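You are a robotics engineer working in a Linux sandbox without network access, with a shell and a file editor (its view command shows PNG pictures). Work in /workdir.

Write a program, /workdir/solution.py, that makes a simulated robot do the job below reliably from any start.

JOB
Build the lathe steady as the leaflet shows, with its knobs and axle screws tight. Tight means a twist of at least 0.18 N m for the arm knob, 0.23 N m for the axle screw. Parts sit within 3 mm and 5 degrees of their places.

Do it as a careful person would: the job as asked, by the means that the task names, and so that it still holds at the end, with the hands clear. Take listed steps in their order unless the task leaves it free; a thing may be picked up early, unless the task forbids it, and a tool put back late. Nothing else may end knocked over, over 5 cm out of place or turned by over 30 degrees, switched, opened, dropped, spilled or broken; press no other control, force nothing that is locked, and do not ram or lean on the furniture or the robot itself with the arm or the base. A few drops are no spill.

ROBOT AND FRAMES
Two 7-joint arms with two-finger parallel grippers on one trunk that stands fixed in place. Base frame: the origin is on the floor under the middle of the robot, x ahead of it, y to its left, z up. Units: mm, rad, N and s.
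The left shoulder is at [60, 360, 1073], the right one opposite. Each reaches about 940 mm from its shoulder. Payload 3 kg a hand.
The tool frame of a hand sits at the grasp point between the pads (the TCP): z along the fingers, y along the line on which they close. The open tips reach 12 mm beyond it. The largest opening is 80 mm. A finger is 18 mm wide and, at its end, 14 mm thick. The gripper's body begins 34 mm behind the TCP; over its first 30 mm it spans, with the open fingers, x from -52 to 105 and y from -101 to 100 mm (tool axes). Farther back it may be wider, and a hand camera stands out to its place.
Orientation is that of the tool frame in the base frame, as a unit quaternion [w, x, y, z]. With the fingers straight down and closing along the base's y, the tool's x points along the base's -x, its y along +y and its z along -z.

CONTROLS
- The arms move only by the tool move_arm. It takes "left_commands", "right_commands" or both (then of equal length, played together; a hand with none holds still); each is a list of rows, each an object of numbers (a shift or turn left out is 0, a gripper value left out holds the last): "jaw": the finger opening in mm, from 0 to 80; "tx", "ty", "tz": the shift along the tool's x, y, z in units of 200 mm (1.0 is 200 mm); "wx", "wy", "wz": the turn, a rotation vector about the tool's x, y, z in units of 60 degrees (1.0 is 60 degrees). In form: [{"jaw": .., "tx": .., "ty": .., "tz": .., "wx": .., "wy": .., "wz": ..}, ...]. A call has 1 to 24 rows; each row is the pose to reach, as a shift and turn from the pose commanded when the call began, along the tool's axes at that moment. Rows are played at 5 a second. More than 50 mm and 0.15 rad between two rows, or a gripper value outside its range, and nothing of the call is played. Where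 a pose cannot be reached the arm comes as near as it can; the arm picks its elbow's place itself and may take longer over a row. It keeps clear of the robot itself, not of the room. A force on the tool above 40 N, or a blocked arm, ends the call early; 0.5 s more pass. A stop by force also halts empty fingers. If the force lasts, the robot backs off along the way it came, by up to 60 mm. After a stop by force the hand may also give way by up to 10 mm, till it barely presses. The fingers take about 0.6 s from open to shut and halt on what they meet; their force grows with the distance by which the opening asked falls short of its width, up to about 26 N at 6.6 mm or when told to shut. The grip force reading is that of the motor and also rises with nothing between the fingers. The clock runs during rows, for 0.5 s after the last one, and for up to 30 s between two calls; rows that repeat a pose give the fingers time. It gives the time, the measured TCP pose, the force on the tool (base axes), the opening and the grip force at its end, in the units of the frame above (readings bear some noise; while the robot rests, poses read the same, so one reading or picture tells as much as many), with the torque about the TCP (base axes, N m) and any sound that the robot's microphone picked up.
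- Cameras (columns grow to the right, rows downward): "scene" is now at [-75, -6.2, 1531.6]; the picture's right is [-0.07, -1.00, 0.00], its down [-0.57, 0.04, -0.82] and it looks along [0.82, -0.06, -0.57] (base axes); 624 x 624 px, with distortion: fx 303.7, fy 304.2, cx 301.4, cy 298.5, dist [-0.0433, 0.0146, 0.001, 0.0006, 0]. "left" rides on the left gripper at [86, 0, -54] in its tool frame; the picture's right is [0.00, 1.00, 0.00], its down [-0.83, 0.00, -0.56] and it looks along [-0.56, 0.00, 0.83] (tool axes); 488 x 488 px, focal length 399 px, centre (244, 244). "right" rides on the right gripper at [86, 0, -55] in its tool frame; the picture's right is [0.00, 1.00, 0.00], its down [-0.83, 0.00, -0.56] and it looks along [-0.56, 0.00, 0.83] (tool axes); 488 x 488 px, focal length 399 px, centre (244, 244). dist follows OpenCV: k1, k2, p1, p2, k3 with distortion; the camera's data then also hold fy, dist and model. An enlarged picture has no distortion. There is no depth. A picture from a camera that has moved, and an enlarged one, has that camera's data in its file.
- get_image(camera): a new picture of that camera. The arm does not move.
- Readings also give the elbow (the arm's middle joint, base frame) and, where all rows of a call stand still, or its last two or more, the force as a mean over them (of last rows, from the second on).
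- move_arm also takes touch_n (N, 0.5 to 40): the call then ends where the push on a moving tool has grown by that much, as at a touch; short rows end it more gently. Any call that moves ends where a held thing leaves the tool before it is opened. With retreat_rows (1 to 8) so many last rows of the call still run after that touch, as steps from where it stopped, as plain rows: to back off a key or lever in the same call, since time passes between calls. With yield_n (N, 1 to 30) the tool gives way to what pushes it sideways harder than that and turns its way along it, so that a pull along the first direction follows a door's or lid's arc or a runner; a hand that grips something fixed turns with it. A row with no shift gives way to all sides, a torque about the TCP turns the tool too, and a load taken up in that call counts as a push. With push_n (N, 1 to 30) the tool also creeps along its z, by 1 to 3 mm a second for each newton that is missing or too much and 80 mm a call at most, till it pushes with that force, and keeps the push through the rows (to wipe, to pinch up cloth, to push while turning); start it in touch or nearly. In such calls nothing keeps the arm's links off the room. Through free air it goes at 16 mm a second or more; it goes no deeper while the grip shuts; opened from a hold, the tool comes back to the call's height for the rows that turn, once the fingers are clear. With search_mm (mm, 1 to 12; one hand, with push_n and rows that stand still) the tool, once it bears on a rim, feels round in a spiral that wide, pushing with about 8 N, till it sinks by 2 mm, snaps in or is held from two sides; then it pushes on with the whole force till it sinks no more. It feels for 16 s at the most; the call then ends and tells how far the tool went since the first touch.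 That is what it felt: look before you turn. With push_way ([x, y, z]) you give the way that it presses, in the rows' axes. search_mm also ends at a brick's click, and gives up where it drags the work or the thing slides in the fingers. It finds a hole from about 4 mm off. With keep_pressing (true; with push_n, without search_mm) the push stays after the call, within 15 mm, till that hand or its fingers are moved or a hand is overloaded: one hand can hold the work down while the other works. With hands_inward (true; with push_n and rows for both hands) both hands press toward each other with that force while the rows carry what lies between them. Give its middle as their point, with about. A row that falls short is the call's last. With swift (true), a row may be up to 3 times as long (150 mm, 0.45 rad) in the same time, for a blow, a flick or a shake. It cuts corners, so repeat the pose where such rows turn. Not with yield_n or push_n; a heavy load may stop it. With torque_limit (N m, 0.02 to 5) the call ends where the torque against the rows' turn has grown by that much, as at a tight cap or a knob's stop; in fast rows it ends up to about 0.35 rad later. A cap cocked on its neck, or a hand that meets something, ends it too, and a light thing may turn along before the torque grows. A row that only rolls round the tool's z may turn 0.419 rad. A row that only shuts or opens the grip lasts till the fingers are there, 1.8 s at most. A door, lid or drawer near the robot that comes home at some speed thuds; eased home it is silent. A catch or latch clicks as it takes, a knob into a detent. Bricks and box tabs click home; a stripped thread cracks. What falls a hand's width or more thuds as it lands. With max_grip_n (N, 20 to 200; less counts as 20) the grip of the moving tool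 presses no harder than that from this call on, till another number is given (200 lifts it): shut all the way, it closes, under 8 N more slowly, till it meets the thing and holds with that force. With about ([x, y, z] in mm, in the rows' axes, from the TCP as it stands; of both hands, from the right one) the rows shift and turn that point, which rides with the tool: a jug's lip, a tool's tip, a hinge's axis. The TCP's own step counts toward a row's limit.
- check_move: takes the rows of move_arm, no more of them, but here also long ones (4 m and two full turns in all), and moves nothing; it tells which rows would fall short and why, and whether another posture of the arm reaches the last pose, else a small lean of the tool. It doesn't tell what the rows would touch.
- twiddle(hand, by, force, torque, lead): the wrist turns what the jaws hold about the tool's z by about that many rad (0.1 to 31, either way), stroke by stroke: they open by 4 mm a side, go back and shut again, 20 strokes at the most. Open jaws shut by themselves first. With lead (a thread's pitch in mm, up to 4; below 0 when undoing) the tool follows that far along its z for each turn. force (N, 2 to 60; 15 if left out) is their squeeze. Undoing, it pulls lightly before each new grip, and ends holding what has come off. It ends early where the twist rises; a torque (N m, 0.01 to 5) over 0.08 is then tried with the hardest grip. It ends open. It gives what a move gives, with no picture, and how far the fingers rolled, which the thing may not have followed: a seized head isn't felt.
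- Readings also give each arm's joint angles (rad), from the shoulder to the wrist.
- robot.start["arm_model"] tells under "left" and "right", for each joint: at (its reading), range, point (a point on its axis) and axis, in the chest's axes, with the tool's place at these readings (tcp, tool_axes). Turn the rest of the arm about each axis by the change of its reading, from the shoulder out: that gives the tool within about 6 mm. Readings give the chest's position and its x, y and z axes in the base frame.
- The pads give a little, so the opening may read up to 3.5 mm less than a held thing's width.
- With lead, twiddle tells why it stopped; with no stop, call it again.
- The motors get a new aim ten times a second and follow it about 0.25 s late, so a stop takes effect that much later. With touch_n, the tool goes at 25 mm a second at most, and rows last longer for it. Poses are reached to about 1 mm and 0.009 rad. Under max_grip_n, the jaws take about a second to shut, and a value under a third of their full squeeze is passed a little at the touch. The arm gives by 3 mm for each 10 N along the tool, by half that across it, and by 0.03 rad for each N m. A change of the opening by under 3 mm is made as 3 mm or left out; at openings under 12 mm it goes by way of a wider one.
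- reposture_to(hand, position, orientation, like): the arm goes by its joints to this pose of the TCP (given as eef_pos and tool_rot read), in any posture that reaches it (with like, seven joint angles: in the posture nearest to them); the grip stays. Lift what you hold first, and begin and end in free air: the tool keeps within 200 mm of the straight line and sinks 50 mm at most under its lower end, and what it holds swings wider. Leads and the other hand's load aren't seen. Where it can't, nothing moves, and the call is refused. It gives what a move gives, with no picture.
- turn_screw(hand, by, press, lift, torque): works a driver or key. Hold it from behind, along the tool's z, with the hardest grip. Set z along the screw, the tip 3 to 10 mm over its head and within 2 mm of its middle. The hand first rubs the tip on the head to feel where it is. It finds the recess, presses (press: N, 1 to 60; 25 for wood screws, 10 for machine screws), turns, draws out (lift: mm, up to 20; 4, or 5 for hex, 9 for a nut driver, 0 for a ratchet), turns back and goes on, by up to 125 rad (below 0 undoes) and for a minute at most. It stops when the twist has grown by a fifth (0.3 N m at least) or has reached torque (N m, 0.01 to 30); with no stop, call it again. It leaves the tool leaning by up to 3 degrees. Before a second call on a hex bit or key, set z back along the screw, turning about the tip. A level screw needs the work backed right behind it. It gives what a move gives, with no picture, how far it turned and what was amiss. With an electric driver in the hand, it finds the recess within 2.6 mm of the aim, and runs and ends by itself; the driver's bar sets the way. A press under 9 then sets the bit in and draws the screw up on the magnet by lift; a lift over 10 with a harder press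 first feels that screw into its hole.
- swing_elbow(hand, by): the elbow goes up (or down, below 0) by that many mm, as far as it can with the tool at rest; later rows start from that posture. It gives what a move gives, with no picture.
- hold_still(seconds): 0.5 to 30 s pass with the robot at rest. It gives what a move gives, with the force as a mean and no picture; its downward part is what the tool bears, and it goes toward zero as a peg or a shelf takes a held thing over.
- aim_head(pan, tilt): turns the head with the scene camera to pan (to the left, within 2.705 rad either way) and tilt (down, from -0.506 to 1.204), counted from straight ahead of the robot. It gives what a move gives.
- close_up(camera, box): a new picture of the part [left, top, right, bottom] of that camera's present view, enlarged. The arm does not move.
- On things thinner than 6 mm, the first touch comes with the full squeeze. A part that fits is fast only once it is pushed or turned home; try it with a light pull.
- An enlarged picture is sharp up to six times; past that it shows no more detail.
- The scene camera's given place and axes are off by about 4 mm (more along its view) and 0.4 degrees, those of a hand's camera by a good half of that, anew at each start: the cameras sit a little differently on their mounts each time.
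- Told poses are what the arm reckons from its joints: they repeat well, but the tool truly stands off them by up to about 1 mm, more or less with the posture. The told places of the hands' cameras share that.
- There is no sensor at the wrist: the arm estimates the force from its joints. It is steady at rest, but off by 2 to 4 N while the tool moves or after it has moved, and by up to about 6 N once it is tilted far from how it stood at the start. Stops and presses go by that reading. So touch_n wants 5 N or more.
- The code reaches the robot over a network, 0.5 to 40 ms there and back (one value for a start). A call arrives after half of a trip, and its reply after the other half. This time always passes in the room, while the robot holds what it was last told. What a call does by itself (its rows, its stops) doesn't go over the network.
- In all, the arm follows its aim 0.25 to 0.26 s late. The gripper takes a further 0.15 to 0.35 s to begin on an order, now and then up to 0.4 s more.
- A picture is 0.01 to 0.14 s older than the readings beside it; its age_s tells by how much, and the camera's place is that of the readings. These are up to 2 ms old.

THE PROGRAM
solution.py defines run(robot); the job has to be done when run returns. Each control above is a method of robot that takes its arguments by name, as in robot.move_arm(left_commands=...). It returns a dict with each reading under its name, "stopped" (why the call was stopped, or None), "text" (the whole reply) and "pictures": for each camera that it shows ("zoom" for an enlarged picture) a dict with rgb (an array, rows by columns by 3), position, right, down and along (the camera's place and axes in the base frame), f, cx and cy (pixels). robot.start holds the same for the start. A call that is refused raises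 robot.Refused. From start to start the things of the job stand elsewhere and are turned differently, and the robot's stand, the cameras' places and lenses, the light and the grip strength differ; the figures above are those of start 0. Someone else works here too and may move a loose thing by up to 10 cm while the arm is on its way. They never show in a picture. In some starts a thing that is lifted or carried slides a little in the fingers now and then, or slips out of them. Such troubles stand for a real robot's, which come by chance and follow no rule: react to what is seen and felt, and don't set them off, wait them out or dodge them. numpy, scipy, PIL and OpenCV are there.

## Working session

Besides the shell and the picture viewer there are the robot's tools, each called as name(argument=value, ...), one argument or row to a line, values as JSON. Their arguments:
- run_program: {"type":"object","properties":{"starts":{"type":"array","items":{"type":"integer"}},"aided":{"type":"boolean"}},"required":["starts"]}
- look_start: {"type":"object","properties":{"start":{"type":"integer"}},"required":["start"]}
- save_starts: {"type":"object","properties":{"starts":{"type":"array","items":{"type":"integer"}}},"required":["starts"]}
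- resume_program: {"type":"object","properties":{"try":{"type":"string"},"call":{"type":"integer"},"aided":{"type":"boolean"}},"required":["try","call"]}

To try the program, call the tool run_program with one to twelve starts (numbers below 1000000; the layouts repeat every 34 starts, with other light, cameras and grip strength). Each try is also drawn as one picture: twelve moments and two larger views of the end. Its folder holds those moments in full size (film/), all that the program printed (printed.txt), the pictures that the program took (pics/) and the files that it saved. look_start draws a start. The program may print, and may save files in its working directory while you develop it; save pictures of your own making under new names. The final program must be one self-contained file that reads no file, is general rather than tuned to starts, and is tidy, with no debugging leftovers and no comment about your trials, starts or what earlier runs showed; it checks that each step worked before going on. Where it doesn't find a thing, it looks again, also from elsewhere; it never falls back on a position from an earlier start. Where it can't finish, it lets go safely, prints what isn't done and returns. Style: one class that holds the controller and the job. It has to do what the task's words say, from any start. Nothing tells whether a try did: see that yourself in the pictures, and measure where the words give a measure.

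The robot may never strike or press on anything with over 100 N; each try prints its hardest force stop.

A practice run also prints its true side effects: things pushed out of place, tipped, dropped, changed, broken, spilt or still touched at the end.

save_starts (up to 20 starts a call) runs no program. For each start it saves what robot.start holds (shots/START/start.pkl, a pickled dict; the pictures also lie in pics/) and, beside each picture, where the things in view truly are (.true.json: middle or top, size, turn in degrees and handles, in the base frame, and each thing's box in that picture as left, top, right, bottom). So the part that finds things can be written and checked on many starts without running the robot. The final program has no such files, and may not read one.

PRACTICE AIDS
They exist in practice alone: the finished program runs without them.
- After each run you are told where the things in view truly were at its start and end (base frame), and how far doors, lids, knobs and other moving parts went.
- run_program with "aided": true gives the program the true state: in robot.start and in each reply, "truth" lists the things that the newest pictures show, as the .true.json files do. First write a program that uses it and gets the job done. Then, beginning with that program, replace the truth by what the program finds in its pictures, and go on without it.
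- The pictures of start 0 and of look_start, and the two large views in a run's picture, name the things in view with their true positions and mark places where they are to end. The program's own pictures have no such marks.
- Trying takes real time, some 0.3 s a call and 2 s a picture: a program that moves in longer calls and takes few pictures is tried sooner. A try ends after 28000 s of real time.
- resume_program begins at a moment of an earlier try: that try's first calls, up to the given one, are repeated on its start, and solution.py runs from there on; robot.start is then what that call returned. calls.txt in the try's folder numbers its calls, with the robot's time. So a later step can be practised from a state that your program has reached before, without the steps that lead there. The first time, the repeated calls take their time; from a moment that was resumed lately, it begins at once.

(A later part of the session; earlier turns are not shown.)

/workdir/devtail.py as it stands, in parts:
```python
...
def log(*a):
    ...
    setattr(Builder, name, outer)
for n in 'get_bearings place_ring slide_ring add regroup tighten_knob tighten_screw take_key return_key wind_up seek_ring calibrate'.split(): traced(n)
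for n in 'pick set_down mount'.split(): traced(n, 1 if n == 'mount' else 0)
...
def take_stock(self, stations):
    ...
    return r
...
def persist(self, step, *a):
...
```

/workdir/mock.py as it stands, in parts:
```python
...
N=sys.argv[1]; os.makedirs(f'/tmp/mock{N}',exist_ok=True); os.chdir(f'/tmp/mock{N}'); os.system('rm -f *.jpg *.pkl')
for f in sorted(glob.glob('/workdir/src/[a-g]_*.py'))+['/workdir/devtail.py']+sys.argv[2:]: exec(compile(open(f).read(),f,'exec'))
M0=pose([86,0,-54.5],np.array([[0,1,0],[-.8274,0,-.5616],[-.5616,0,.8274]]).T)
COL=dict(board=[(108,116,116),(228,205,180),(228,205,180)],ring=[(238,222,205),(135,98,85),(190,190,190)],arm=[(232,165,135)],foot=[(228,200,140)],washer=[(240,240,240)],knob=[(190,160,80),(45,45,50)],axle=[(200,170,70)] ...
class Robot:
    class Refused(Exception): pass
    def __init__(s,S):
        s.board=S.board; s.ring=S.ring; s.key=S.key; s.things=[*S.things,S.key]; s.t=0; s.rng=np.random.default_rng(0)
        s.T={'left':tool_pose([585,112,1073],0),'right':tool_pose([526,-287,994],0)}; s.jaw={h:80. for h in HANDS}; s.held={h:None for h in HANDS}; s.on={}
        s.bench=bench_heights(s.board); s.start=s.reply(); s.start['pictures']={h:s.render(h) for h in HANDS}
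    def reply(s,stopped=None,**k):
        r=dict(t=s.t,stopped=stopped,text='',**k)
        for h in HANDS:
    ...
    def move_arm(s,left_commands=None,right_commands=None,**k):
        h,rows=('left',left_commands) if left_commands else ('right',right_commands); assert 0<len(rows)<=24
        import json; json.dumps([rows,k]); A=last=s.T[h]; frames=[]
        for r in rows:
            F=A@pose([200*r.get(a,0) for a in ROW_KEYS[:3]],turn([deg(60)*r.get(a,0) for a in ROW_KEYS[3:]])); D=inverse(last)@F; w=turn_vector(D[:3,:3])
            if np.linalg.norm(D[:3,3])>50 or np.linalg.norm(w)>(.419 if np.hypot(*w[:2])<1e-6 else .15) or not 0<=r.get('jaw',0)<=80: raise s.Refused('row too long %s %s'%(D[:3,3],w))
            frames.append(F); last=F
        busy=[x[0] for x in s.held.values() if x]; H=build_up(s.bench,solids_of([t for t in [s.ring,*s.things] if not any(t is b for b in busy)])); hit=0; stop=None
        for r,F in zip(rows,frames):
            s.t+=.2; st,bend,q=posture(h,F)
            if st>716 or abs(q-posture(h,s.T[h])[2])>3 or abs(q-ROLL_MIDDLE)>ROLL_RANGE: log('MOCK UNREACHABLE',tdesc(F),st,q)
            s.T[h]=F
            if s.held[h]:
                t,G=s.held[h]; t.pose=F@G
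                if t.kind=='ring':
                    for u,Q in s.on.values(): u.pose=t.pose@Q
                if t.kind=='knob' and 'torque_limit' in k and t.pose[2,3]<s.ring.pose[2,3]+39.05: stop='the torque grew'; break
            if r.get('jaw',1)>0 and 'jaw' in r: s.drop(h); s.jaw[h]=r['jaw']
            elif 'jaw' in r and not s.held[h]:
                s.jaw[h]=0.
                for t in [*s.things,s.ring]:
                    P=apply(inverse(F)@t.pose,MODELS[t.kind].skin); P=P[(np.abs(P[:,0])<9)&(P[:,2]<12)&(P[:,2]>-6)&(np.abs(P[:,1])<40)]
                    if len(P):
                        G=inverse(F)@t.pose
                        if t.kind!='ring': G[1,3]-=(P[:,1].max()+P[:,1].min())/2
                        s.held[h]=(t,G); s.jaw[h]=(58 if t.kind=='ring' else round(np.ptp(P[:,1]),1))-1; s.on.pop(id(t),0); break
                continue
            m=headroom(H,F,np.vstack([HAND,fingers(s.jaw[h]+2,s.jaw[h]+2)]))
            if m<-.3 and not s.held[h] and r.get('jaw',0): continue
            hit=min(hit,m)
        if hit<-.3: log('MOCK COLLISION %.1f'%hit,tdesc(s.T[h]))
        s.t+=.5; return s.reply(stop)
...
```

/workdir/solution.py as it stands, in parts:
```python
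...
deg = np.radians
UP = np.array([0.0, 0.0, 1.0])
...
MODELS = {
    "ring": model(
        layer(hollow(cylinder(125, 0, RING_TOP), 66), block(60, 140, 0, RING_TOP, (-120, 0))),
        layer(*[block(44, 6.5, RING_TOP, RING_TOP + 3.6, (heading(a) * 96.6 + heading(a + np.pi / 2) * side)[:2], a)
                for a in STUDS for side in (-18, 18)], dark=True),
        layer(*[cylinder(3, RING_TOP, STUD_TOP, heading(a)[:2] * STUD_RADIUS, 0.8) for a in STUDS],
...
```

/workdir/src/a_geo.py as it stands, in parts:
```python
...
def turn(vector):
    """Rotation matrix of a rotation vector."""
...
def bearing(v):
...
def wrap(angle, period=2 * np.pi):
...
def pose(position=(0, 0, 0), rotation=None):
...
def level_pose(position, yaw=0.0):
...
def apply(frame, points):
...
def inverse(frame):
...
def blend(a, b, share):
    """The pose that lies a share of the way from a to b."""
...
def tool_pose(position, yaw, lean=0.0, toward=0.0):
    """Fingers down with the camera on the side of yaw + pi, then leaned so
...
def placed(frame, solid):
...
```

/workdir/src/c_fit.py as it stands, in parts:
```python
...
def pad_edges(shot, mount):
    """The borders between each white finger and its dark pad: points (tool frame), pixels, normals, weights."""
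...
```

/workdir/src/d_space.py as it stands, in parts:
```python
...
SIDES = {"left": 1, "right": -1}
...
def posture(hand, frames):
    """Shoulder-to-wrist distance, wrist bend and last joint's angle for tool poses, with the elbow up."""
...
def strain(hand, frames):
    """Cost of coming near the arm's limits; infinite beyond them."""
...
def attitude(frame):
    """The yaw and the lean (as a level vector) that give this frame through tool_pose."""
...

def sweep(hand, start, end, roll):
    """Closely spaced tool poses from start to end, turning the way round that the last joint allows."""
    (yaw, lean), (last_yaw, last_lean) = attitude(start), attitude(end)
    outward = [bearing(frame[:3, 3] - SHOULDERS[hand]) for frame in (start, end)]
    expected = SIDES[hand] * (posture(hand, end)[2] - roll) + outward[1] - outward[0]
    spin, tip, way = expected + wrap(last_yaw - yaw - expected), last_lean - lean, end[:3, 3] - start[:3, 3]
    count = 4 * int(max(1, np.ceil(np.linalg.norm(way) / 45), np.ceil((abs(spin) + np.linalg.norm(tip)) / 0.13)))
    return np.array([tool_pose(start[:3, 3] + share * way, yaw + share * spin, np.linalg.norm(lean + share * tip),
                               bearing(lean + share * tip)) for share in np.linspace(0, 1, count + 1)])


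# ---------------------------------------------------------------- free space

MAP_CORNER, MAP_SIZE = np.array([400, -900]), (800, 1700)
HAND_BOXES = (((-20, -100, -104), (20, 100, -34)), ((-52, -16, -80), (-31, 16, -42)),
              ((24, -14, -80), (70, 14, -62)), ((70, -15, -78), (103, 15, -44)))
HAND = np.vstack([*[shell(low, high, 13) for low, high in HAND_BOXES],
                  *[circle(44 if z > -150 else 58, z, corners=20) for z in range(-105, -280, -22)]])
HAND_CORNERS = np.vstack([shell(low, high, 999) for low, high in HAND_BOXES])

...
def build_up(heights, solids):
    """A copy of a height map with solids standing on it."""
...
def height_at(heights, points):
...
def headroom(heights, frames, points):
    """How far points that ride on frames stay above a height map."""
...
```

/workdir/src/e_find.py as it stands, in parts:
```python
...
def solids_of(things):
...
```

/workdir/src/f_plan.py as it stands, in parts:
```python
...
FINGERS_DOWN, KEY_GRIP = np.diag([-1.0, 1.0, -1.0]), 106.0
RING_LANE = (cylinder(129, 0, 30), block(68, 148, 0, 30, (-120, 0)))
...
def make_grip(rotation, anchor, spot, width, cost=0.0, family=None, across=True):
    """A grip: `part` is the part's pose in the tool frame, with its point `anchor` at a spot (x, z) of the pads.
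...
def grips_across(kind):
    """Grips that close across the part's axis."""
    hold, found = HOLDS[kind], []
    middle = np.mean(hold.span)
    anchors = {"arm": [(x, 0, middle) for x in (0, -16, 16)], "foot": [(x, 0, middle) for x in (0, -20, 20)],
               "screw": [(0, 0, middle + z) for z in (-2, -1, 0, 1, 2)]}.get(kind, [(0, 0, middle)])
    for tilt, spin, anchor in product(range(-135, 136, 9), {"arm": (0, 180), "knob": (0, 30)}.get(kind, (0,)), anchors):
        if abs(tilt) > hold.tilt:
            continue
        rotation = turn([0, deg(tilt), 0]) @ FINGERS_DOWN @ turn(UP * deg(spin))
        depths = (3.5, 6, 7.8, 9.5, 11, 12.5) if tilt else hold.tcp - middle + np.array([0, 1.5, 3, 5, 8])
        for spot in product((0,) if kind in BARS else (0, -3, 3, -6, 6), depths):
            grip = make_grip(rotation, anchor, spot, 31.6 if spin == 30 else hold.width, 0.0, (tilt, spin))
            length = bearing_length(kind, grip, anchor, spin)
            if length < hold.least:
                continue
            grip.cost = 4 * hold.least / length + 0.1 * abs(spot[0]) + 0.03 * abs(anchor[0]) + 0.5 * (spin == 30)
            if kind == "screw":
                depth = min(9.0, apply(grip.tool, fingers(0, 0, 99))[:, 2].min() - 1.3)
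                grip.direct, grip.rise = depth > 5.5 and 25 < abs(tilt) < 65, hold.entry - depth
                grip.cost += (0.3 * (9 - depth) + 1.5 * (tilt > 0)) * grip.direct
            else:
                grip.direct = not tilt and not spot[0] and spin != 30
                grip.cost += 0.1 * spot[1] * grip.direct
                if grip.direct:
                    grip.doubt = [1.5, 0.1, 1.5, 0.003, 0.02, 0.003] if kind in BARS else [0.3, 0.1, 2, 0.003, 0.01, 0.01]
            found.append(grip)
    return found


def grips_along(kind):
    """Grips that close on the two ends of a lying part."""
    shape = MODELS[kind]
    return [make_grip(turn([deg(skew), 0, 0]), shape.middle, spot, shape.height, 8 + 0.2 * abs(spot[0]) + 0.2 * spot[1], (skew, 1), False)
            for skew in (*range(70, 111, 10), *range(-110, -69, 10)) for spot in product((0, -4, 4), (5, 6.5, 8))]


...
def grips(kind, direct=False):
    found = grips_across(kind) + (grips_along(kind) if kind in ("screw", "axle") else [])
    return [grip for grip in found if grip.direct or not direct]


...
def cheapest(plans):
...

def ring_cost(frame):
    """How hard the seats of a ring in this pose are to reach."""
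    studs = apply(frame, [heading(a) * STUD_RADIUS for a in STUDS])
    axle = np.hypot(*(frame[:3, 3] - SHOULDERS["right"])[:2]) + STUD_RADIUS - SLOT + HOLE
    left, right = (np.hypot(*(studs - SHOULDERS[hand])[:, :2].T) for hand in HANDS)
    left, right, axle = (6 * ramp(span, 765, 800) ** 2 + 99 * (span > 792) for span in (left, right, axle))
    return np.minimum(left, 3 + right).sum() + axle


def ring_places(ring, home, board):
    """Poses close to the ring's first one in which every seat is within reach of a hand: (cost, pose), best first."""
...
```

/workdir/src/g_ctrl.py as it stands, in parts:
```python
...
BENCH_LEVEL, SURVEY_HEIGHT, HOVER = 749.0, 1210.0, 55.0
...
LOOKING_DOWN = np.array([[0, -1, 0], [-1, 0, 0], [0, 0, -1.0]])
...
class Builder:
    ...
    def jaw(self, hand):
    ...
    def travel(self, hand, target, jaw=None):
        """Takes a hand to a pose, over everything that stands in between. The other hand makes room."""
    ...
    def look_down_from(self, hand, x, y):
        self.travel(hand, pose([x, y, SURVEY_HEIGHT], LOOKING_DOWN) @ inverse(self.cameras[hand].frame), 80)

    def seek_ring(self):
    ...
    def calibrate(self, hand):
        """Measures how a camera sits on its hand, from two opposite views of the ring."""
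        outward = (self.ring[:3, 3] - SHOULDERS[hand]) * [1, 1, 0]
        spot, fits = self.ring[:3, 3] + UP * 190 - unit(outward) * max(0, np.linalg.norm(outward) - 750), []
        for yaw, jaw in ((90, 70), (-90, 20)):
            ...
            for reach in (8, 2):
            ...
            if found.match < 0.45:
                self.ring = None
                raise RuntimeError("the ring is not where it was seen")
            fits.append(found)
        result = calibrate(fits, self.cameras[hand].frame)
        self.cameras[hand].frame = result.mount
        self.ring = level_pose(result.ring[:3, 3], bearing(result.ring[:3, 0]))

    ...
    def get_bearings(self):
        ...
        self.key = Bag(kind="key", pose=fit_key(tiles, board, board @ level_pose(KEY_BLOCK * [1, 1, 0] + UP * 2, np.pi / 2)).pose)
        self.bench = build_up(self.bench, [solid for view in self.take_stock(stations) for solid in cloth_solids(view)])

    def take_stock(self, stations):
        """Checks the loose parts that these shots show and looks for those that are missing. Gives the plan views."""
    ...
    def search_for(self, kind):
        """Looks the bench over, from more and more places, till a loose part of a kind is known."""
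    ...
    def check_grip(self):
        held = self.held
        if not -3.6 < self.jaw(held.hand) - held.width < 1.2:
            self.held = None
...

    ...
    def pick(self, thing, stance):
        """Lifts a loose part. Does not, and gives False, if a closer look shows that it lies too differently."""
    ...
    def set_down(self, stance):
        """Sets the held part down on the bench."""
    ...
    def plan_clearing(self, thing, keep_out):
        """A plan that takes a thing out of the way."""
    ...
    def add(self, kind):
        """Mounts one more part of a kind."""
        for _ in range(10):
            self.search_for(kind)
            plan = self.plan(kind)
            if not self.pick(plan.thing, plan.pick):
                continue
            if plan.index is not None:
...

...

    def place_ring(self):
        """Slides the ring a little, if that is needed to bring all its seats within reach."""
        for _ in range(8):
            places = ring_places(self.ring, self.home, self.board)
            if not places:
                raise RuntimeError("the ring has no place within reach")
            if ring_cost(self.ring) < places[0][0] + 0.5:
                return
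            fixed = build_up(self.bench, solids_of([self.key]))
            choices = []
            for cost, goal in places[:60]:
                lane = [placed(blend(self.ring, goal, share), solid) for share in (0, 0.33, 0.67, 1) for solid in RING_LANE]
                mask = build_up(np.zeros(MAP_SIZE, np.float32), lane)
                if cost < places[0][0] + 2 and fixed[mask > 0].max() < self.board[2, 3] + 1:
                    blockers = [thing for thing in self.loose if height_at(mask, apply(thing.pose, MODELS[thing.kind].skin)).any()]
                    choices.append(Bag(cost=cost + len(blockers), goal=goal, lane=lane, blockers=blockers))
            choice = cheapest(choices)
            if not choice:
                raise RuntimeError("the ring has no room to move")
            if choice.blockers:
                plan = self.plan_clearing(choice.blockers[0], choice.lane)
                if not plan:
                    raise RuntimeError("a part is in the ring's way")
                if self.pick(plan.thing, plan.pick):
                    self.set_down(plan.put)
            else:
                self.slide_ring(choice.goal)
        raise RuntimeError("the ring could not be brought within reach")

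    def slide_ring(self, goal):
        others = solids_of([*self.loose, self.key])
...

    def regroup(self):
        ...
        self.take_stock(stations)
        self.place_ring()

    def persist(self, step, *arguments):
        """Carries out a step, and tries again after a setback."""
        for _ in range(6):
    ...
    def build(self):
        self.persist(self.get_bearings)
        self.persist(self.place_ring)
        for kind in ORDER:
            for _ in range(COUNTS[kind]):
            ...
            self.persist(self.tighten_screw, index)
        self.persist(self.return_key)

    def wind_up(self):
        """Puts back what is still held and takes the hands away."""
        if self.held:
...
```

```bash
cd /workdir; python3 - <<'E'
p='/workdir/src/g_ctrl.py'; s=open(p).read()
s=s.replace('''        self.travel(hand, pose([x, y, SURVEY_HEIGHT], LOOKING_DOWN) @ inverse(self.cameras[hand].frame), 80)
''','''        """Holds a hand's camera high over a place, looking straight down and turned no more than the wrist needs."""
        tools = np.array([pose([x, y, SURVEY_HEIGHT], turn(UP * yaw) @ LOOKING_DOWN) @ inverse(self.cameras[hand].frame)
                          for yaw in deg([0, 8, -8, 16, -16, 24, -24, 32, -32])])
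        self.travel(hand, tools[np.isfinite(strain(hand, tools)).argmax()], 80)
''')
s=s.replace('''        self.cameras[hand].frame = result.mount
''','''        if np.linalg.norm((result.mount - self.cameras[hand].frame)[:3, 3]) > 10:
            raise RuntimeError(f"the {hand} camera could not be calibrated")
        self.cameras[hand].frame = result.mount
''')
s=s.replace('''                self.ring = None
                raise RuntimeError("the ring is not where it was seen")''','''                raise RuntimeError("the ring is not where it was seen")''')
open(p,'w').write(s)
p='/workdir/mock.py'; s=open(p).read()
s=s.replace("class Robot:","def pad_edges(shot,mount): return []\nclass Robot:")
open(p,'w').write(s)
E
export OMP_NUM_THREADS=1; (timeout 550 python3 mock.py 12 > /tmp/o12.txt 2>&1 &  timeout 550 python3 mock.py 11 > /tmp/o11.txt 2>&1; wait); tail /tmp/o12.txt /tmp/o11.txt; grep -E "MOCK (COL|UNR|rest|tip|drop)|<plan|!!|END|stock|Trace|Error" /tmp/mock12/log.txt | cut -c1-290
```

```text
==> /tmp/o12.txt <==
Setback: no screw can be taken as it lies
Setback: no screw can be taken as it lies
Setback: no screw can be taken as it lies
Setback: no screw can be taken as it lies
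Setback: no screw can be taken as it lies
Setback: no screw can be taken as it lies
Giving up: too many setbacks
Not done: screw 3 is not mounted; screw 1 is not tight; screw 2 is not tight

==> /tmp/o11.txt <==
Setback: the ring could not be brought within reach
Setback: the foot is not in the fingers
Setback: the washer is not in the fingers
Setback: the washer is not in the fingers
Setback: the washer is not in the fingers
Setback: the washer is not in the fingers
Setback: the washer is not in the fingers
Setback: the washer is not in the fingers
Giving up: too many setbacks
Not done: washer 2 is not mounted; washer 3 is not mounted; knob 1 is not mounted; knob 2 is not mounted; knob 3 is not mounted; axle 1 is not mounted; axle 2 is not mounted; axle 3 is not mounted; wheel 1 is not mounted; wheel 2 is not mounted; wheel 3 is not mounted; screw 1 is not mounted; screw 2 is not mounted; screw 3 is not mounted
  51   72.8  stock: ring [754.8 -63.4 748.8] tilt0.0>0 yaw-90.3 key [ 862.4 -341.1  751. ] tilt0.1>-148 yaw90.0 missing {}
  58   87.8   MOCK COLLISION -11.9 [661.9 -87.8 766.7] yaw-75 lean0>-84
  60   92.2   MOCK drop ring [714.8 -53.2 748.6] tilt0.0>18 yaw-63.3
  63   95.2  <plan PLAN idx 0 cost 3.1 | foot [813.2 275.2 748.8] tilt0.0>-9 yaw-90.3 m0.99 | pick left [813.2 275.2 769.8] yaw-90 lean0>170 g(0, 0)[ 0.  0. 21.] open44 | put left [654.6  66.4 787.7] yaw26 lean0>107 g(0, 0)[ 0.  0. 21.] open44 
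  68  102.4   MOCK COLLISION -20.7 [813.1 275.1 769.8] yaw-90 lean0>-84
  79  117.8  <plan PLAN idx 1 cost 5.6 | arm [693.7 275.8 748.8] tilt0.0>6 yaw-90.3 m0.99 | pick left [693.7 275.8 765.5] yaw-90 lean0>-173 g(0, 0)[ 0.   0.  16.7] open44 | put left [762.6  19.5 783.3] yaw56 lean0>90 g(0, 0)[ 0.   0.  16.7] open44 
  84  126.2   MOCK COLLISION -7.1 [693.5 275.7 765.4] yaw-90 lean0>99
  95  144.0  <plan PLAN idx 2 cost 5.1 | arm [829.4 387.5 744. ] tilt6.4>90 yaw26.8 m0.92 | pick left [829.4 389.3 760.6] yaw26 lean6>-89 g(0, 0)[ 0.   0.  16.7] open44 | put left [628.  -48.1 783.4] yaw176 lean0>-7 g(0, 0)[ 0.   0.  16.7] open44 
 100  150.8   MOCK COLLISION -11.4 [830.  389.8 760.7] yaw26 lean7>-76
 112  171.1  <plan PLAN idx None cost 7.1 | arm [633.6 276.1 748.8] tilt0.0>-12 yaw-90.3 m0.99 | pick left [633.6 273.2 763.8] yaw-90 lean18>89 g(-18, 0)[ 2.9  0.  15. ] open44 | put left [634.4 166.9 765.8] yaw-90 lean18>89 g(-18, 0)[ 2.9  0.  15. ] open44 
 117  179.1   MOCK COLLISION -13.2 [633.6 273.4 763.8] yaw-90 lean18>89
 124  187.9   MOCK rest arm fall 2.3 tilt 3.3
 126  190.9  <plan PLAN idx 0 cost 4.5 | arm [634.4 169.8 748.8] tilt0.0>-103 yaw-90.0 m0.99 | pick right [634.4 153.8 765.5] yaw89 lean0>76 g(0, 180)[16.   0.  16.7] open44 | put right [ 761.  -145.2  783.4] yaw116 lean0>-48 g(0, 180)[16.   0.  16.7] open44 
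 132  202.8   MOCK COLLISION -7.1 [634.3 153.7 765.4] yaw89 lean0>-101
 144  218.9  <plan PLAN idx 0 cost 3.4 | washer [599.9  92.  748.8] tilt0.0>162 yaw-4.6 m0.94 | pick right [599.9  92.  762.3] yaw115 lean0>-17 g(0, 0)[ 0.   0.  13.5] open42 | put right [ 761.5 -146.2  792.2] yaw41 lean0>-46 g(0, 0)[ 0.   0.  13.5] open42 
 150  226.6   MOCK COLLISION -7.3 [600.1  91.5 762.2] yaw115 lean0>-171
 162  241.5  <plan PLAN idx 1 cost 4.6 | washer [786.3 156.3 748.8] tilt0.0>-56 yaw-2.4 m1.00 | pick left [786.3 156.3 762.3] yaw-17 lean0>123 g(0, 0)[ 0.   0.  13.5] open42 | put left [772.   33.6 792.2] yaw-48 lean0>-48 g(0, 0)[ 0.   0.  13.5] open42 
 179  264.8  <plan PLAN idx None cost 11.0 | washer [877.  123.  748.8] tilt0.0>-157 yaw-2.7 m1.00 | pick left [878.  123.  764.5] yaw177 lean27>-2 g(-27, 0)[-1.   0.  15.7] open42 | put left [693.9 170.6 767.5] yaw-59 lean27>120 g(-27, 0)[-1.   0.  15.7] open42 
 184  274.2   MOCK COLLISION -7.8 [878.1 122.9 764.5] yaw177 lean26>-2
 192  287.3   MOCK rest washer fall 3.2 tilt 0.0
 194  290.3  <plan PLAN idx 2 cost 3.5 | washer [694.4 169.7 748.8] tilt0.0>-36 yaw-60.0 m1.00 | pick left [694.4 169.7 762.3] yaw-45 lean0>143 g(0, 0)[ 0.   0.  13.5] open42 | put left [611.  -47.4 792.2] yaw-63 lean0>-36 g(0, 0)[ 0.   0.  13.5] open42 
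 199  296.7   MOCK COLLISION -7.3 [694.  170.1 762.2] yaw-45 lean0>179
 210  310.1  <plan PLAN idx 1 cost 3.3 | knob [754.4 267.5 748.8] tilt0.0>45 yaw37.7 m0.99 | pick left [754.4 267.5 767.8] yaw-22 lean0>-134 g(0, 0)[ 0.  0. 19.] open44 | put left [771.9  33.6 806.6] yaw-63 lean0>-33 g(0, 0)[ 0.  0. 19.] open44 
 215  316.9   MOCK COLLISION -14.7 [753.8 267.7 767.8] yaw-22 lean0>33
 238  348.6  MOCK COLLISION -14.7 [771.6  33.9 811. ] yaw80 lean0>-103
 243  357.7  MOCK COLLISION -14.8 [771.6  33.9 810.1] yaw80 lean0>-103
 248  366.8  MOCK COLLISION -14.8 [771.6  33.9 809.3] yaw80 lean0>-103
 253  375.9  MOCK COLLISION -14.7 [771.6  33.9 808.5] yaw80 lean0>-103
 258  385.0  MOCK COLLISION -14.8 [771.6  33.9 807.6] yaw80 lean0>-103
 264  407.0  <plan PLAN idx 2 cost 2.3 | knob [750.3 207.4 748.8] tilt0.0>34 yaw63.9 m0.99 | pick left [750.3 207.4 767.8] yaw-56 lean0>-145 g(0, 0)[ 0.  0. 19.] open44 | put left [611.  -47.1 806.6] yaw-63 lean0>-15 g(0, 0)[ 0.  0. 19.] open44 
 269  416.2   MOCK COLLISION -14.7 [750.  207.8 767.8] yaw-56 lean0>-103
 287  440.4  MOCK COLLISION -14.4 [610.7 -47.  811.7] yaw-51 lean0>172
 292  448.3  MOCK COLLISION -14.7 [610.8 -47.1 810.9] yaw68 lean0>172
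 297  457.4  MOCK COLLISION -14.8 [610.7 -47.  810. ] yaw68 lean0>172
 302  466.5  MOCK COLLISION -14.8 [610.8 -47.1 809.2] yaw68 lean0>172
 307  475.6  MOCK COLLISION -14.7 [610.7 -47.  808.4] yaw68 lean0>172
 312  484.7  MOCK COLLISION -14.8 [610.8 -47.1 807.5] yaw68 lean0>172
 318  506.3  <plan PLAN idx None cost 8.0 | knob [897.1 283.  748.8] tilt0.0>128 yaw69.3 m0.99 | pick left [895.5 284.9 766.7] yaw129 lean45>-50 g(-45, 0)[ 2.5  0.  18. ] open44 | put left [613.4 147.3 767.5] yaw89 lean45>-90 g(-45, 0)[ 2.5  0.  18. ] open44 
 324  521.2   MOCK COLLISION -13.5 [895.4 285.  766.8] yaw129 lean44>-50
 331  531.2   MOCK rest knob fall 1.0 tilt 0.1
 333  534.2  <plan PLAN idx 0 cost 2.3 | knob [613.4 144.8 748.8] tilt0.0>166 yaw90.0 m0.99 | pick right [613.4 144.8 767.8] yaw89 lean0>-13 g(0, 0)[ 0.  0. 19.] open44 | put right [ 761.4 -146.2  806.6] yaw56 lean0>-20 g(0, 0)[ 0.  0. 19.] open44 
 339  546.7   MOCK COLLISION -14.7 [613.4 144.2 767.8] yaw90 lean0>-74
 356  568.8  MOCK COLLISION -14.6 [ 761.3 -146.2  811.7] yaw31 lean0>-126
 361  576.3  MOCK COLLISION -15.1 [ 761.4 -146.3  810.8] yaw-148 lean0>-126
 366  585.4  MOCK COLLISION -15.1 [ 761.3 -146.2  810. ] yaw-148 lean0>-126
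 371  594.5  MOCK COLLISION -15.1 [ 761.3 -146.2  809.2] yaw-148 lean0>-126
 376  603.6  MOCK COLLISION -15.1 [ 761.4 -146.3  808.3] yaw-148 lean0>-126
 381  612.7  MOCK COLLISION -15.1 [ 761.3 -146.2  807.5] yaw-148 lean0>-126
 386  621.8  MOCK COLLISION -15.1 [ 761.4 -146.3  806.7] yaw-148 lean0>-126
 392  641.8  <plan PLAN idx 0 cost 3.8 | axle [ 667.6 -492.9  739.8] tilt0.0>-79 yaw-13.1 m0.99 | pick right [ 667.6 -492.9  766.8] yaw16 lean0>100 g(0, 0)[ 0.  0. 27.] open28 | put right [733.7 -90.8 799.7] yaw41 lean0>-25 g(0, 0)[ 0.  0. 27.] open28 
 408  663.4  <plan PLAN idx 1 cost 4.3 | axle [ 660.6 -369.7  748.8] tilt0.0>162 yaw3.0 m0.99 | pick right [ 660.6 -369.7  775.8] yaw77 lean0>-17 g(0, 0)[ 0.  0. 27.] open28 | put right [737.9 -18.3 799.7] yaw56 lean0>-11 g(0, 0)[ 0.  0. 27.] open28 
 413  670.0   MOCK COLLISION -14.7 [ 660.6 -370.2  775.8] yaw77 lean0>-77
 426  684.4  <plan PLAN idx None cost 10.2 | axle [ 827.9 -309.1  748.8] tilt0.0>0 yaw-12.0 m0.99 | pick right [ 824.8 -306.3  779.7] yaw137 lean53>-42 g(-54, 0)[ 4.2  0.  30.9] open28 | put right [ 725.1 -301.3  780.5] yaw75 lean54>-105 g(-54, 0)[ 4.2  0.  30.9] open28 
 433  695.0   MOCK COLLISION -5.3 [ 824.6 -306.2  779.7] yaw137 lean54>-42
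 442  708.4   MOCK rest axle fall 0.8 tilt 0.0
 444  711.4  <plan PLAN idx 2 cost 3.2 | axle [ 724.  -305.3  748.8] tilt0.0>-159 yaw75.0 m0.99 | pick right [ 724.  -305.3  775.8] yaw-45 lean0>20 g(0, 0)[ 0.  0. 27.] open28 | put right [673.  -50.7 799.7] yaw56 lean0>-26 g(0, 0)[ 0.  0. 27.] open28 
 450  721.9   MOCK COLLISION -14.7 [ 723.6 -305.   775.8] yaw-45 lean0>-75
 461  735.5  <plan PLAN idx 0 cost 3.2 | wheel [ 775.1 -300.4  748.4] tilt0.0>-178 yaw-161.2 m0.99 | pick right [ 775.1 -300.4  765.4] yaw108 lean0>1 g(0, 0)[ 0.  0. 17.] open54 | put right [733.7 -90.8 800.7] yaw56 lean0>-21 g(0, 0)[ 0.  0. 17.] open54 
 467  743.4   MOCK COLLISION -12.3 [ 775.4 -300.7  765.4] yaw108 lean0>-58
 479  758.1  <plan PLAN idx 1 cost 3.3 | wheel [ 704.9 -272.6  748.4] tilt0.0>-20 yaw3.8 m0.99 | pick right [ 704.9 -272.6  765.4] yaw33 lean0>159 g(0, 0)[ 0.  0. 17.] open54 | put right [737.9 -18.3 800.7] yaw56 lean0>-20 g(0, 0)[ 0.  0. 17.] open54 
 484  764.3   MOCK COLLISION -12.3 [ 704.5 -273.   765.4] yaw33 lean0>-74
 496  778.8  <plan PLAN idx 2 cost 5.4 | wheel [ 624.7 -280.9  748.4] tilt0.0>-167 yaw3.6 m0.99 | pick right [ 624.7 -280.9  765.4] yaw33 lean0>12 g(0, 0)[ 0.  0. 17.] open54 | put right [673.  -50.8 800.7] yaw56 lean0>-28 g(0, 0)[ 0.  0. 17.] open54 
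 501  785.4   MOCK COLLISION -12.4 [ 624.4 -281.1  765.3] yaw33 lean0>-105
 512  799.2  <plan PLAN idx None cost 8.1 | screw [ 819.4 -428.6  751.6] tilt80.0>176 yaw165.3 m1.00 | pick right [ 798.5 -427.4  764.8] yaw-3 lean1>176 g(-81, 0)[ 9.4  0.  23. ] open21 | put right [ 693.8 -505.6  758.8] yaw89 lean1>-90 g(-81, 0)[ 9.4  0.  23. ] open21 
 517  806.0   MOCK COLLISION -7.4 [ 798.3 -427.4  764.8] yaw-3 lean0>176
 524  816.6   MOCK rest screw fall 3.2 tilt 79.9
 526  819.6  <plan PLAN idx 0 cost 6.7 | screw [ 693.9 -484.7  742.6] tilt80.0>-90 yaw90.0 m1.00 | pick right [ 693.9 -506.6  755. ] yaw89 lean16>89 g(-63, 0)[ 8.5  0.  23.8] open21 | put right [725.4 -92.5 817.5] yaw-168 lean63>11 g(-63, 0)[ 8.5  0.  23.8] open21 
 531  825.4   MOCK COLLISION -10.2 [ 693.9 -507.   755. ] yaw89 lean16>89
 533  828.4   MOCK UNREACHABLE [ 708.3 -318.6  833.4] yaw136 lean31>28 561.5140298980097 2.220634538417796
 542  841.0  <plan PLAN idx None cost 14.2 | screw [ 740.3 -446.3  751.6] tilt80.0>152 yaw127.2 m1.00 | pick right [ 729.9 -441.   763.3] yaw-27 lean10>152 g(-90, 0)[ 9.5  0.  13.5] open10 | put right [ 698.3 -497.4  757.3] yaw59 lean10>-120 g(-90, 0)[ 9.5  0.  13.5] open21 
 542  841.0   MOCK UNREACHABLE [ 727.3 -244.4  848.9] yaw96 lean32>16 628.109579766521 2.2481721408953987
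 542  841.0   MOCK UNREACHABLE [ 727.4 -253.3  847.6] yaw90 lean30>17 614.92466755458 -3.5771613905157604
 548  854.3   MOCK COLLISION -10.2 [ 729.9 -440.9  763.2] yaw-27 lean9>152
 555  865.1   MOCK rest screw fall 3.2 tilt 80.1
 557  868.1  <plan PLAN idx 1 cost 5.8 | screw [ 704.2 -487.4  742.6] tilt80.0>-120 yaw60.0 m1.00 | pick right [ 692.7 -507.2  755.2] yaw59 lean17>59 g(-63, 0)[ 8.5  0.  24.8] open21 | put right [729.7 -15.6 818.5] yaw161 lean63>-18 g(-63, 0)[ 8.5  0.  24.8] open21 
 562  873.9   MOCK COLLISION -8.9 [ 692.5 -507.7  755.2] yaw59 lean17>59
 564  876.9   MOCK UNREACHABLE [ 706.  -328.7  829.3] yaw96 lean27>4 627.2679468285307 1.8045917926237314
 573  889.5   !! plan RuntimeError('no screw can be taken as it lies')
 595  922.7  stock: ring [714.8 -53.2 748.7] tilt0.0>159 yaw-63.3 key [ 862.4 -341.1  751. ] tilt0.1>-148 yaw90.0 missing {}
 595  922.7   !! plan RuntimeError('no screw can be taken as it lies')
 616  953.4  stock: ring [714.8 -53.2 748.7] tilt0.0>167 yaw-63.3 key [ 862.4 -341.1  751. ] tilt0.1>-148 yaw90.0 missing {}
 616  953.4   !! plan RuntimeError('no screw can be taken as it lies')
 637  984.1  stock: ring [714.8 -53.2 748.7] tilt0.0>176 yaw-63.3 key [ 862.4 -341.1  751. ] tilt0.1>-148 yaw90.0 missing {}
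 637  984.1   !! plan RuntimeError('no screw can be taken as it lies')
 658 1014.8  stock: ring [714.8 -53.2 748.7] tilt0.0>-173 yaw-63.3 key [ 862.4 -341.1  751. ] tilt0.1>-148 yaw90.0 missing {}
 658 1014.8   !! plan RuntimeError('no screw can be taken as it lies')
 679 1045.5  stock: ring [714.8 -53.2 748.7] tilt0.0>-162 yaw-63.3 key [ 862.4 -341.1  751. ] tilt0.1>-148 yaw90.0 missing {}
 679 1045.5   !! plan RuntimeError('no screw can be taken as it lies')
 682 1053.8 END undone ['screw 3 is not mounted', 'screw 1 is not tight', 'screw 2 is not tight'] real 65 cpu 65
```

```bash
cd /workdir; grep -vE "COLLISION|fit|lower" /tmp/mock11/log.txt | cut -c1-250 | head -60
```

```text
   0    0.0 >get_bearings
   0    0.0  >seek_ring
   4    9.7  >calibrate right
  10   25.3  >calibrate left
  50   72.1  stock: ring [ 755.  -113.   749.6] tilt0.0>0 yaw-90.2 key [ 863.4 -390.9  751.6] tilt0.1>-178 yaw89.9 missing {}
  50   72.1      arm [635 225 756] t0 m0.99; [696 224 756] t0 m0.99; [756 225 756] t0 m0.99;
  50   72.1      foot [679 321 756] t0 m0.97;
  50   72.1      wheel [ 659 -541  749] t0 m0.99; [ 653 -336  758] t0 m0.99; [ 620 -422  758] t0 m0.98;
  50   72.1      axle [ 844 -515  756] t0 m0.99; [ 733 -499  765] t0 m0.99; [ 704 -355  765] t0 m0.99;
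  50   72.1      screw [ 807 -520  747] t80 m1.00; [ 731 -430  756] t79 m0.99; [ 655 -433  756] t79 m0.79;
  50   72.1      knob [920 310 752] t0 m1.00; [824 311 753] t52 m1.00; [841 200 761] t0 m0.99;
  50   72.1      washer [685  73 754] t0 m1.00; [880  91 754] t0 m1.00; [596 -75 752] t37 m0.87;
  50   72.1 >place_ring
  50   72.1  >slide_ring [ 725.  -143.   749.6] tilt0.0>0 yaw-66.2
  57   83.5   shut 57
  58   87.0   MOCK drop ring [ 724.9 -143.   749.4] tilt0.0>-34 yaw-66.2
  61   90.0  >slide_ring [ 725.  -143.   749.6] tilt0.0>0 yaw-66.2
  67   96.3   shut 57
  68   99.8   MOCK drop ring [ 724.8 -143.   749.5] tilt0.0>-34 yaw-66.2
  71  102.8  >slide_ring [ 725.  -143.   749.6] tilt0.0>0 yaw-66.2
  77  108.9   shut 57
  78  112.4   MOCK drop ring [ 724.8 -143.   749.6] tilt0.0>-34 yaw-66.2
  81  115.4  >slide_ring [ 725.  -143.   749.6] tilt0.0>0 yaw-66.2
  87  121.5   shut 57
  88  125.0   MOCK drop ring [ 724.7 -143.   749.6] tilt0.0>-34 yaw-66.2
  91  128.0  >slide_ring [ 725.  -143.   749.6] tilt0.0>0 yaw-66.2
  97  134.3   shut 57
  98  137.8   MOCK drop ring [ 724.8 -143.   749.7] tilt0.0>-34 yaw-66.2
 101  140.8  >slide_ring [ 725.  -143.   749.6] tilt0.0>0 yaw-66.2
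 107  146.9   shut 57
 108  150.4   MOCK drop ring [ 724.8 -143.1  749.6] tilt0.0>-34 yaw-66.2
 111  153.4  >slide_ring [ 725.  -143.   749.6] tilt0.0>0 yaw-66.2
 117  159.5   shut 57
 118  163.0   MOCK drop ring [ 724.8 -143.   749.5] tilt0.0>-34 yaw-66.2
 121  166.0  >slide_ring [ 725.  -143.   749.6] tilt0.0>0 yaw-66.2
 127  172.3   shut 57
 128  175.8   MOCK drop ring [ 724.8 -142.9  749.5] tilt0.0>-34 yaw-66.2
 131  178.8  !! place_ring RuntimeError('the ring could not be brought within reach')
 131  178.8 >regroup
 152  206.7  stock: ring [ 724.8 -143.   749.6] tilt0.0>138 yaw-66.2 key [ 863.4 -390.9  751.6] tilt0.1>-178 yaw89.9 missing {}
 152  206.7      arm [635 225 756] t0 m0.99; [696 224 756] t0 m0.99; [756 225 756] t0 m0.99;
 152  206.7      foot [679 321 756] t0 m0.97;
 152  206.7      wheel [ 659 -541  749] t0 m0.99; [ 653 -336  758] t0 m0.99; [ 620 -422  758] t0 m0.99;
 152  206.7      axle [ 843 -515  756] t0 m0.99; [ 733 -499  765] t0 m0.99; [ 704 -355  765] t0 m0.99;
 152  206.7      screw [ 806 -520  747] t80 m1.00; [ 731 -430  756] t79 m1.00; [ 655 -433  756] t79 m0.89;
 152  206.7      knob [920 310 752] t0 m1.00; [824 311 753] t52 m1.00; [841 200 761] t0 m0.99;
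 152  206.7      washer [686  73 754] t0 m1.00; [880  91 754] t0 m1.00; [596 -75 752] t37 m0.87;
 152  206.7  >place_ring
 152  206.7 >place_ring
 152  206.7 >add foot
 152  206.7  <plan PLAN idx 0 cost 4.7 | foot [679.3 320.6 740.6] tilt0.0>-93 yaw4.0 m0.97 | pick left [679.3 320.6 763.1] yaw4 lean0>86 g(0, 0)[ 0.   0.  22.5] open40 | put left [670.7 -20.4 790.1] yaw23 lean0>-41 g(0, 0)[ 0.   0.  22.5] open44 
 156  216.0   seen foot [679.4 320.7 740.6] tilt0.0>93 yaw4.0 m0.97 d [ 0.08  0.15 -0.01]
 160  221.2   shut -0.6
 160  221.2   MOCK rest arm fall -0.0 tilt 0.0
 161  222.1   !! pick RuntimeError('the foot is not in the fingers')
 161  222.1 >regroup
 186  249.2  stock: ring [ 724.8 -142.9  749.6] tilt0.0>-179 yaw-66.2 key [ 863.4 -390.9  751.6] tilt0.1>-178 yaw89.9 missing {}
 186  249.2      arm [635 225 756] t0 m0.99; [756 225 756] t0 m0.99; [693 262 756] t0 m0.60;
 186  249.2      foot [679 321 756] t0 m0.97;
 186  249.2      wheel [ 659 -541  749] t0 m0.99; [ 653 -336  758] t0 m0.99; [ 622 -417  770] t3 m0.73;
```

```bash
cd /workdir; python3 - <<'E'
p='/workdir/src/d_space.py'; s=open(p).read()
i=s.index('def sweep'); j=s.index('# ---------------------------------------------------------------- free space')
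s=s[:i]+'''def sweep(hand, start, end, roll):
    """Tool poses from start to end, four to a row, along which the last joint turns evenly from its angle `roll`."""
    leans, rolls = [attitude(frame)[1] for frame in (start, end)], posture(hand, np.array([start, end]))[2]
    rolls[0] = roll + wrap(rolls[0] - roll)

    def poses(shares):
        mixed = np.c_[1 - shares, shares]
        frames = np.array([tool_pose(position, 0.0, np.linalg.norm(lean), bearing(lean))
                           for position, lean in zip(mixed @ [start[:3, 3], end[:3, 3]], mixed @ leans)])
        return frames @ [level_pose((0, 0, 0), spin) for spin in SIDES[hand] * (posture(hand, frames)[2] - mixed @ rolls)]

    shares = np.linspace(0, 1, 61)
    steps = np.diff(poses(shares), axis=0)
    rows = np.maximum(np.linalg.norm(steps[:, :3, 3], axis=1) / 45, np.linalg.norm(steps[:, :3, :3], axis=(1, 2)) / 0.18)
    rows = np.r_[0, np.cumsum(rows + 1e-6)]
    return poses(np.interp(np.linspace(0, rows[-1], 4 * int(np.ceil(rows[-1])) + 1), rows, shares))


'''+s[j:]
open(p,'w').write(s)

p='/workdir/src/f_plan.py'; s=open(p).read()
s=s.replace('''            grip.cost = 4 * hold.least / length + 0.1 * abs(spot[0]) + 0.03 * abs(anchor[0]) + 0.5 * (spin == 30)
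''','''            grip.cost = (4 * hold.least / length + 0.1 * abs(spot[0]) + 0.03 * abs(anchor[0]) + 0.5 * (spin == 30)
                         + 0.03 * abs(tilt) * (kind != "screw"))
''')
s=s.replace('''def grips_along(kind):''','''def grips_on_flange(kind):
    """Grips that close across the flange of a lying part."""
    flange = MODELS[kind].solids[1]
    return [make_grip(turn([0, deg(tilt), 0]) @ FINGERS_DOWN, flange.frame[:3, 3], spot, 2 * flange.half[0],
                      6 + 0.2 * abs(spot[0]) + 0.2 * spot[1], (tilt, 2), False)
            for tilt in (*range(45, 136, 9), *range(-135, -44, 9)) for spot in product((0, -3.5, 3.5, -6, 6), (6, 8, 9.5))]


def grips_along(kind):''')
s=s.replace('(grips_along(kind) if kind in ("screw", "axle") else [])','(grips_on_flange(kind) + grips_along(kind) if kind in ("screw", "axle") else [])')
open(p,'w').write(s)

p='/workdir/src/g_ctrl.py'; s=open(p).read()
s=s.replace("if not -3.6 < self.jaw(held.hand) - held.width < 1.2:","if not max(1.5, held.width - 5) < self.jaw(held.hand) < held.width + 1.2:")
i=s.index('    def place_ring'); j=s.index('    def slide_ring')
s=s[:i]+'''    def place_ring(self):
        """Slides the ring a little, if that is needed to bring all its seats within reach."""
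        fixed = build_up(self.bench, solids_of([self.key]))
        for _ in range(10):
            if ring_cost(self.ring) < 99:
                return
            choices, places = [], ring_places(self.ring, self.home, self.board)
            for cost, goal in places[:80]:
                lane = [placed(blend(self.ring, goal, share), solid) for share in (0, 0.33, 0.67, 1) for solid in RING_LANE]
                mask = build_up(np.zeros(MAP_SIZE, np.float32), lane)
                if fixed[mask > 0].max() < self.board[2, 3] + 1:
                    blockers = [thing for thing in self.loose if height_at(mask, apply(thing.pose, MODELS[thing.kind].skin)).any()]
                    choices.append(Bag(cost=cost + 0.7 * len(blockers), goal=goal, lane=lane, blockers=blockers))
            choice = cheapest(choices)
            if not choice:
                raise RuntimeError("the ring has no room to move")
            if choice.blockers:
                plan = self.plan_clearing(choice.blockers[0], choice.lane)
                if not plan:
                    raise RuntimeError("a part is in the ring's way")
                if self.pick(plan.thing, plan.pick):
                    self.set_down(plan.put)
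            else:
                self.slide_ring(choice.goal)
        raise RuntimeError("the ring could not be brought within reach")

'''+s[j:]
s=s.replace('''        self.persist(self.return_key)

''','''        self.persist(self.return_key)
        self.persist(self.slide_ring, self.home)

''')
s=s.replace('''        self.take_stock(stations)
        self.place_ring()
''','''        self.take_stock(stations)
''')
s=s.replace('''        for _ in range(10):
            self.search_for(kind)
''','''        self.place_ring()
        for _ in range(10):
            self.search_for(kind)
''')
s=s.replace("        self.persist(self.place_ring)\n","")
s=s.replace('''        fixed = build_up(self.bench, solids_of([self.key]))
        for _ in range(10):
            if ring_cost(self.ring) < 99:
                return
''','''        for _ in range(10):
            if ring_cost(self.ring, 798) < 99:
                return
            fixed = build_up(self.bench, solids_of([self.key]))
''')
open(p,'w').write(s)
p='/workdir/src/f_plan.py'; s=open(p).read()
s=s.replace('''def ring_cost(frame):
    """How hard the seats of a ring in this pose are to reach."""''','''def ring_cost(frame, reach=790):
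    """How hard the seats of a ring in this pose are to reach: 99 or more if one is beyond `reach`."""''').replace("99 * (span > 792)","99 * (span > reach)")
open(p,'w').write(s)

p='/workdir/mock.py'; s=open(p).read()
s=s.replace("                s.jaw[h]=0.\n","                w=s.jaw[h]/2; s.jaw[h]=0.\n").replace("(np.abs(P[:,1])<40)]","(np.abs(P[:,1])<w)]")
s=s.replace("            m=headroom(H,F","            if r.get('jaw',1)==0: continue\n            m=headroom(H,F")
s=s.replace("if len(P):\n                        G=","if len(P) and np.ptp(P[:,1])>2:\n                        G=")
s=s.replace("busy=[x[0] for x in s.held.values() if x];","busy=[x[0] for x in s.held.values() if x]; busy+=[u for u,_ in s.on.values()] if any(b is s.ring for b in busy) else [];")
open(p,'w').write(s)
p='/workdir/devtail.py'; s=open(p).read()
s=s.replace("'get_bearings place_ring slide_ring","'get_bearings slide_ring")
open(p,'w').write(s)
E
cat > mocks.sh <<'E'
export OMP_NUM_THREADS=1
echo "$@" | tr ' ' '\n' | xargs -P2 -I{} sh -c 'timeout 500 python3 mock.py {} > /tmp/o{}.txt 2>&1'
for n in "$@"; do echo "== $n relays $(grep -c 'idx None' /tmp/mock$n/log.txt)"; grep -E "MOCK (COL|UNR)|!!|END|Trace|Error" /tmp/mock$n/log.txt | cut -c1-200 | head -${MAXL:-12}; tail -3 /tmp/o$n.txt | grep -v -E "Setback|built|Not done|Giving"; done
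E
chmod +x mocks.sh; ./mocks.sh 11 12 13 14 15 16 17 4
```

```text
== 11 relays 13
 554  850.5   !! pick RuntimeError('the screw is not where it was')
 693 1058.0   MOCK UNREACHABLE [ 851.3 -368.8  909.1] yaw-86 lean6>127 720.7660754145427 1.4666355770082369
 693 1058.0   MOCK UNREACHABLE [ 867.9 -391.   912.4] yaw-90 lean4>179 740.4758405301238 1.535815808746328
 693 1058.0   MOCK UNREACHABLE [ 867.9 -391.   912.4] yaw-90 lean4>179 740.4758405252676 1.535815808746328
 693 1058.0   MOCK UNREACHABLE [ 867.9 -391.   912.4] yaw-90 lean4>179 740.4758405252676 1.535815808746328
 695 1060.9   MOCK UNREACHABLE [ 866.4 -391.   897.5] yaw-90 lean4>178 737.4510652636177 1.5351360145890904
 695 1060.9   MOCK UNREACHABLE [ 864.9 -391.1  882.7] yaw-90 lean4>177 734.730223143418 1.5344053789341157
 696 1061.8   MOCK UNREACHABLE [ 864.6 -391.1  879.2] yaw-90 lean4>177 734.3562819168486 1.5343970274213072
 696 1061.8   MOCK UNREACHABLE [ 864.3 -391.1  875.8] yaw-90 lean4>177 733.998041672186 1.534388478571623
 696 1061.8   MOCK UNREACHABLE [ 864.  -391.1  872.4] yaw-90 lean4>177 733.6555254125353 1.534379731849528
 696 1061.8   MOCK UNREACHABLE [ 863.8 -391.1  869. ] yaw-90 lean4>177 733.3287551734951 1.534370786717604
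 696 1061.8   MOCK UNREACHABLE [ 863.5 -391.1  865.6] yaw-90 lean4>177 733.0177520161667 1.534361642636532
== 12 relays 6
 569  872.1   !! plan RuntimeError('no screw can be taken as it lies')
 591  902.1   !! plan RuntimeError('no screw can be taken as it lies')
 612  930.4   !! plan RuntimeError('no screw can be taken as it lies')
 633  958.7   !! plan RuntimeError('no screw can be taken as it lies')
 654  987.0   !! plan RuntimeError('no screw can be taken as it lies')
 675 1015.3   !! plan RuntimeError('no screw can be taken as it lies')
 678 1023.0 END undone ['screw 3 is not mounted', 'screw 1 is not tight', 'screw 2 is not tight'] real 84 cpu 84
== 13 relays 4
 343  532.2   !! plan RuntimeError('no knob can be taken as it lies')
 357  549.8   !! plan RuntimeError('no knob can be taken as it lies')
 373  576.2   !! plan RuntimeError('no knob can be taken as it lies')
 389  602.6   !! plan RuntimeError('no knob can be taken as it lies')
 405  629.0   !! plan RuntimeError('no knob can be taken as it lies')
 421  655.4   !! plan RuntimeError('no knob can be taken as it lies')
 424  663.1 END undone ['knob 1 is not mounted', 'axle 1 is not mounted', 'axle 2 is not mounted', 'axle 3 is not mounted', 'wheel 1 is not mounted', 'wheel 2 is not mounted', 'wheel 3 is not mounted'
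== 14 relays 1
 119  180.1    MOCK COLLISION -0.4 [628.2 -48.1 782.3] yaw-2 lean0>-22
 123  188.0   !! plan RuntimeError('no arm can be taken as it lies')
 138  209.7   !! plan RuntimeError('no arm can be taken as it lies')
 154  236.1   !! plan RuntimeError('no arm can be taken as it lies')
 170  262.5   !! plan RuntimeError('no arm can be taken as it lies')
 186  288.9   !! plan RuntimeError('no arm can be taken as it lies')
 202  315.3   !! plan RuntimeError('no arm can be taken as it lies')
 205  323.0 END undone ['arm 1 is not mounted', 'washer 1 is not mounted', 'washer 2 is not mounted', 'washer 3 is not mounted', 'knob 1 is not mounted', 'knob 2 is not mounted', 'knob 3 is not mounte
== 15 relays 1
 122  181.9   !! plan RuntimeError('no arm can be taken as it lies')
 136  199.3   !! plan RuntimeError('no arm can be taken as it lies')
 152  225.7   !! plan RuntimeError('no arm can be taken as it lies')
 168  252.1   !! plan RuntimeError('no arm can be taken as it lies')
 184  278.5   !! plan RuntimeError('no arm can be taken as it lies')
 200  304.9   !! plan RuntimeError('no arm can be taken as it lies')
 203  312.6 END undone ['arm 1 is not mounted', 'washer 1 is not mounted', 'washer 2 is not mounted', 'washer 3 is not mounted', 'knob 1 is not mounted', 'knob 2 is not mounted', 'knob 3 is not mounte
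== 16 relays 8
 195  288.7   !! set_down Refused('row too long [0.31 1.39 0.39] [-0.   -0.01 -0.17]')
 621  940.7   !! plan RuntimeError('no screw can be taken as it lies')
 643  970.9   !! plan RuntimeError('no screw can be taken as it lies')
 664  999.2   !! plan RuntimeError('no screw can be taken as it lies')
 685 1027.5   !! plan RuntimeError('no screw can be taken as it lies')
 706 1055.8   !! plan RuntimeError('no screw can be taken as it lies')
 727 1084.1   !! plan RuntimeError('no screw can be taken as it lies')
 730 1091.8 END undone ['screw 3 is not mounted', 'screw 1 is not tight', 'screw 2 is not tight'] real 107 cpu 105
== 17 relays 8
 621  961.1   !! pick RuntimeError('the screw is not in the fingers')
 664 1025.8   MOCK UNREACHABLE [ 856.6 -376.6  909.8] yaw-76 lean3>137 718.7701197378674 1.2985768016596282
 664 1025.8   MOCK UNREACHABLE [ 862.4 -384.1  910.9] yaw-83 lean3>163 729.5656610402023 1.417020270727174
 664 1025.8   MOCK UNREACHABLE [ 868.  -391.5  912. ] yaw-90 lean4>179 740.2524795783753 1.5338042921552457
 664 1025.8   MOCK UNREACHABLE [ 868.  -391.5  912. ] yaw-90 lean4>179 740.2524795734372 1.5338042921552457
 664 1025.8   MOCK UNREACHABLE [ 868.  -391.5  912. ] yaw-90 lean4>179 740.2524795734372 1.5338042921552457
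 666 1031.1   MOCK UNREACHABLE [ 867.  -391.5  902. ] yaw-90 lean4>179 738.2457280720504 1.533239782694145
 666 1031.1   MOCK UNREACHABLE [ 866.1 -391.6  892. ] yaw-90 lean4>178 736.3749529996662 1.532648523996487
 666 1031.1   MOCK UNREACHABLE [ 865.1 -391.7  882. ] yaw-90 lean4>177 734.6412270331795 1.5320301761414203
 667 1032.2   MOCK UNREACHABLE [ 864.8 -391.7  878.7] yaw-90 lean4>177 734.2659599183262 1.532014135402509
 667 1032.2   MOCK UNREACHABLE [ 864.5 -391.7  875.3] yaw-90 lean4>177 733.9061447178605 1.5319980341225161
 667 1032.2   MOCK UNREACHABLE [ 864.2 -391.7  871.9] yaw-90 lean4>177 733.5618041694963 1.531981872138715
== 4 relays 9
 559  881.9   !! plan RuntimeError('no wheel can be taken as it lies')
 580  910.8   !! plan RuntimeError('no wheel can be taken as it lies')
 600  937.6   !! plan RuntimeError('no wheel can be taken as it lies')
 620  964.4   !! plan RuntimeError('no wheel can be taken as it lies')
 640  991.2   !! plan RuntimeError('no wheel can be taken as it lies')
 660 1018.0   !! plan RuntimeError('no wheel can be taken as it lies')
 663 1025.5 END undone ['wheel 3 is not mounted', 'screw 1 is not mounted', 'screw 2 is not mounted', 'screw 3 is not mounted'] real 92 cpu 91
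```

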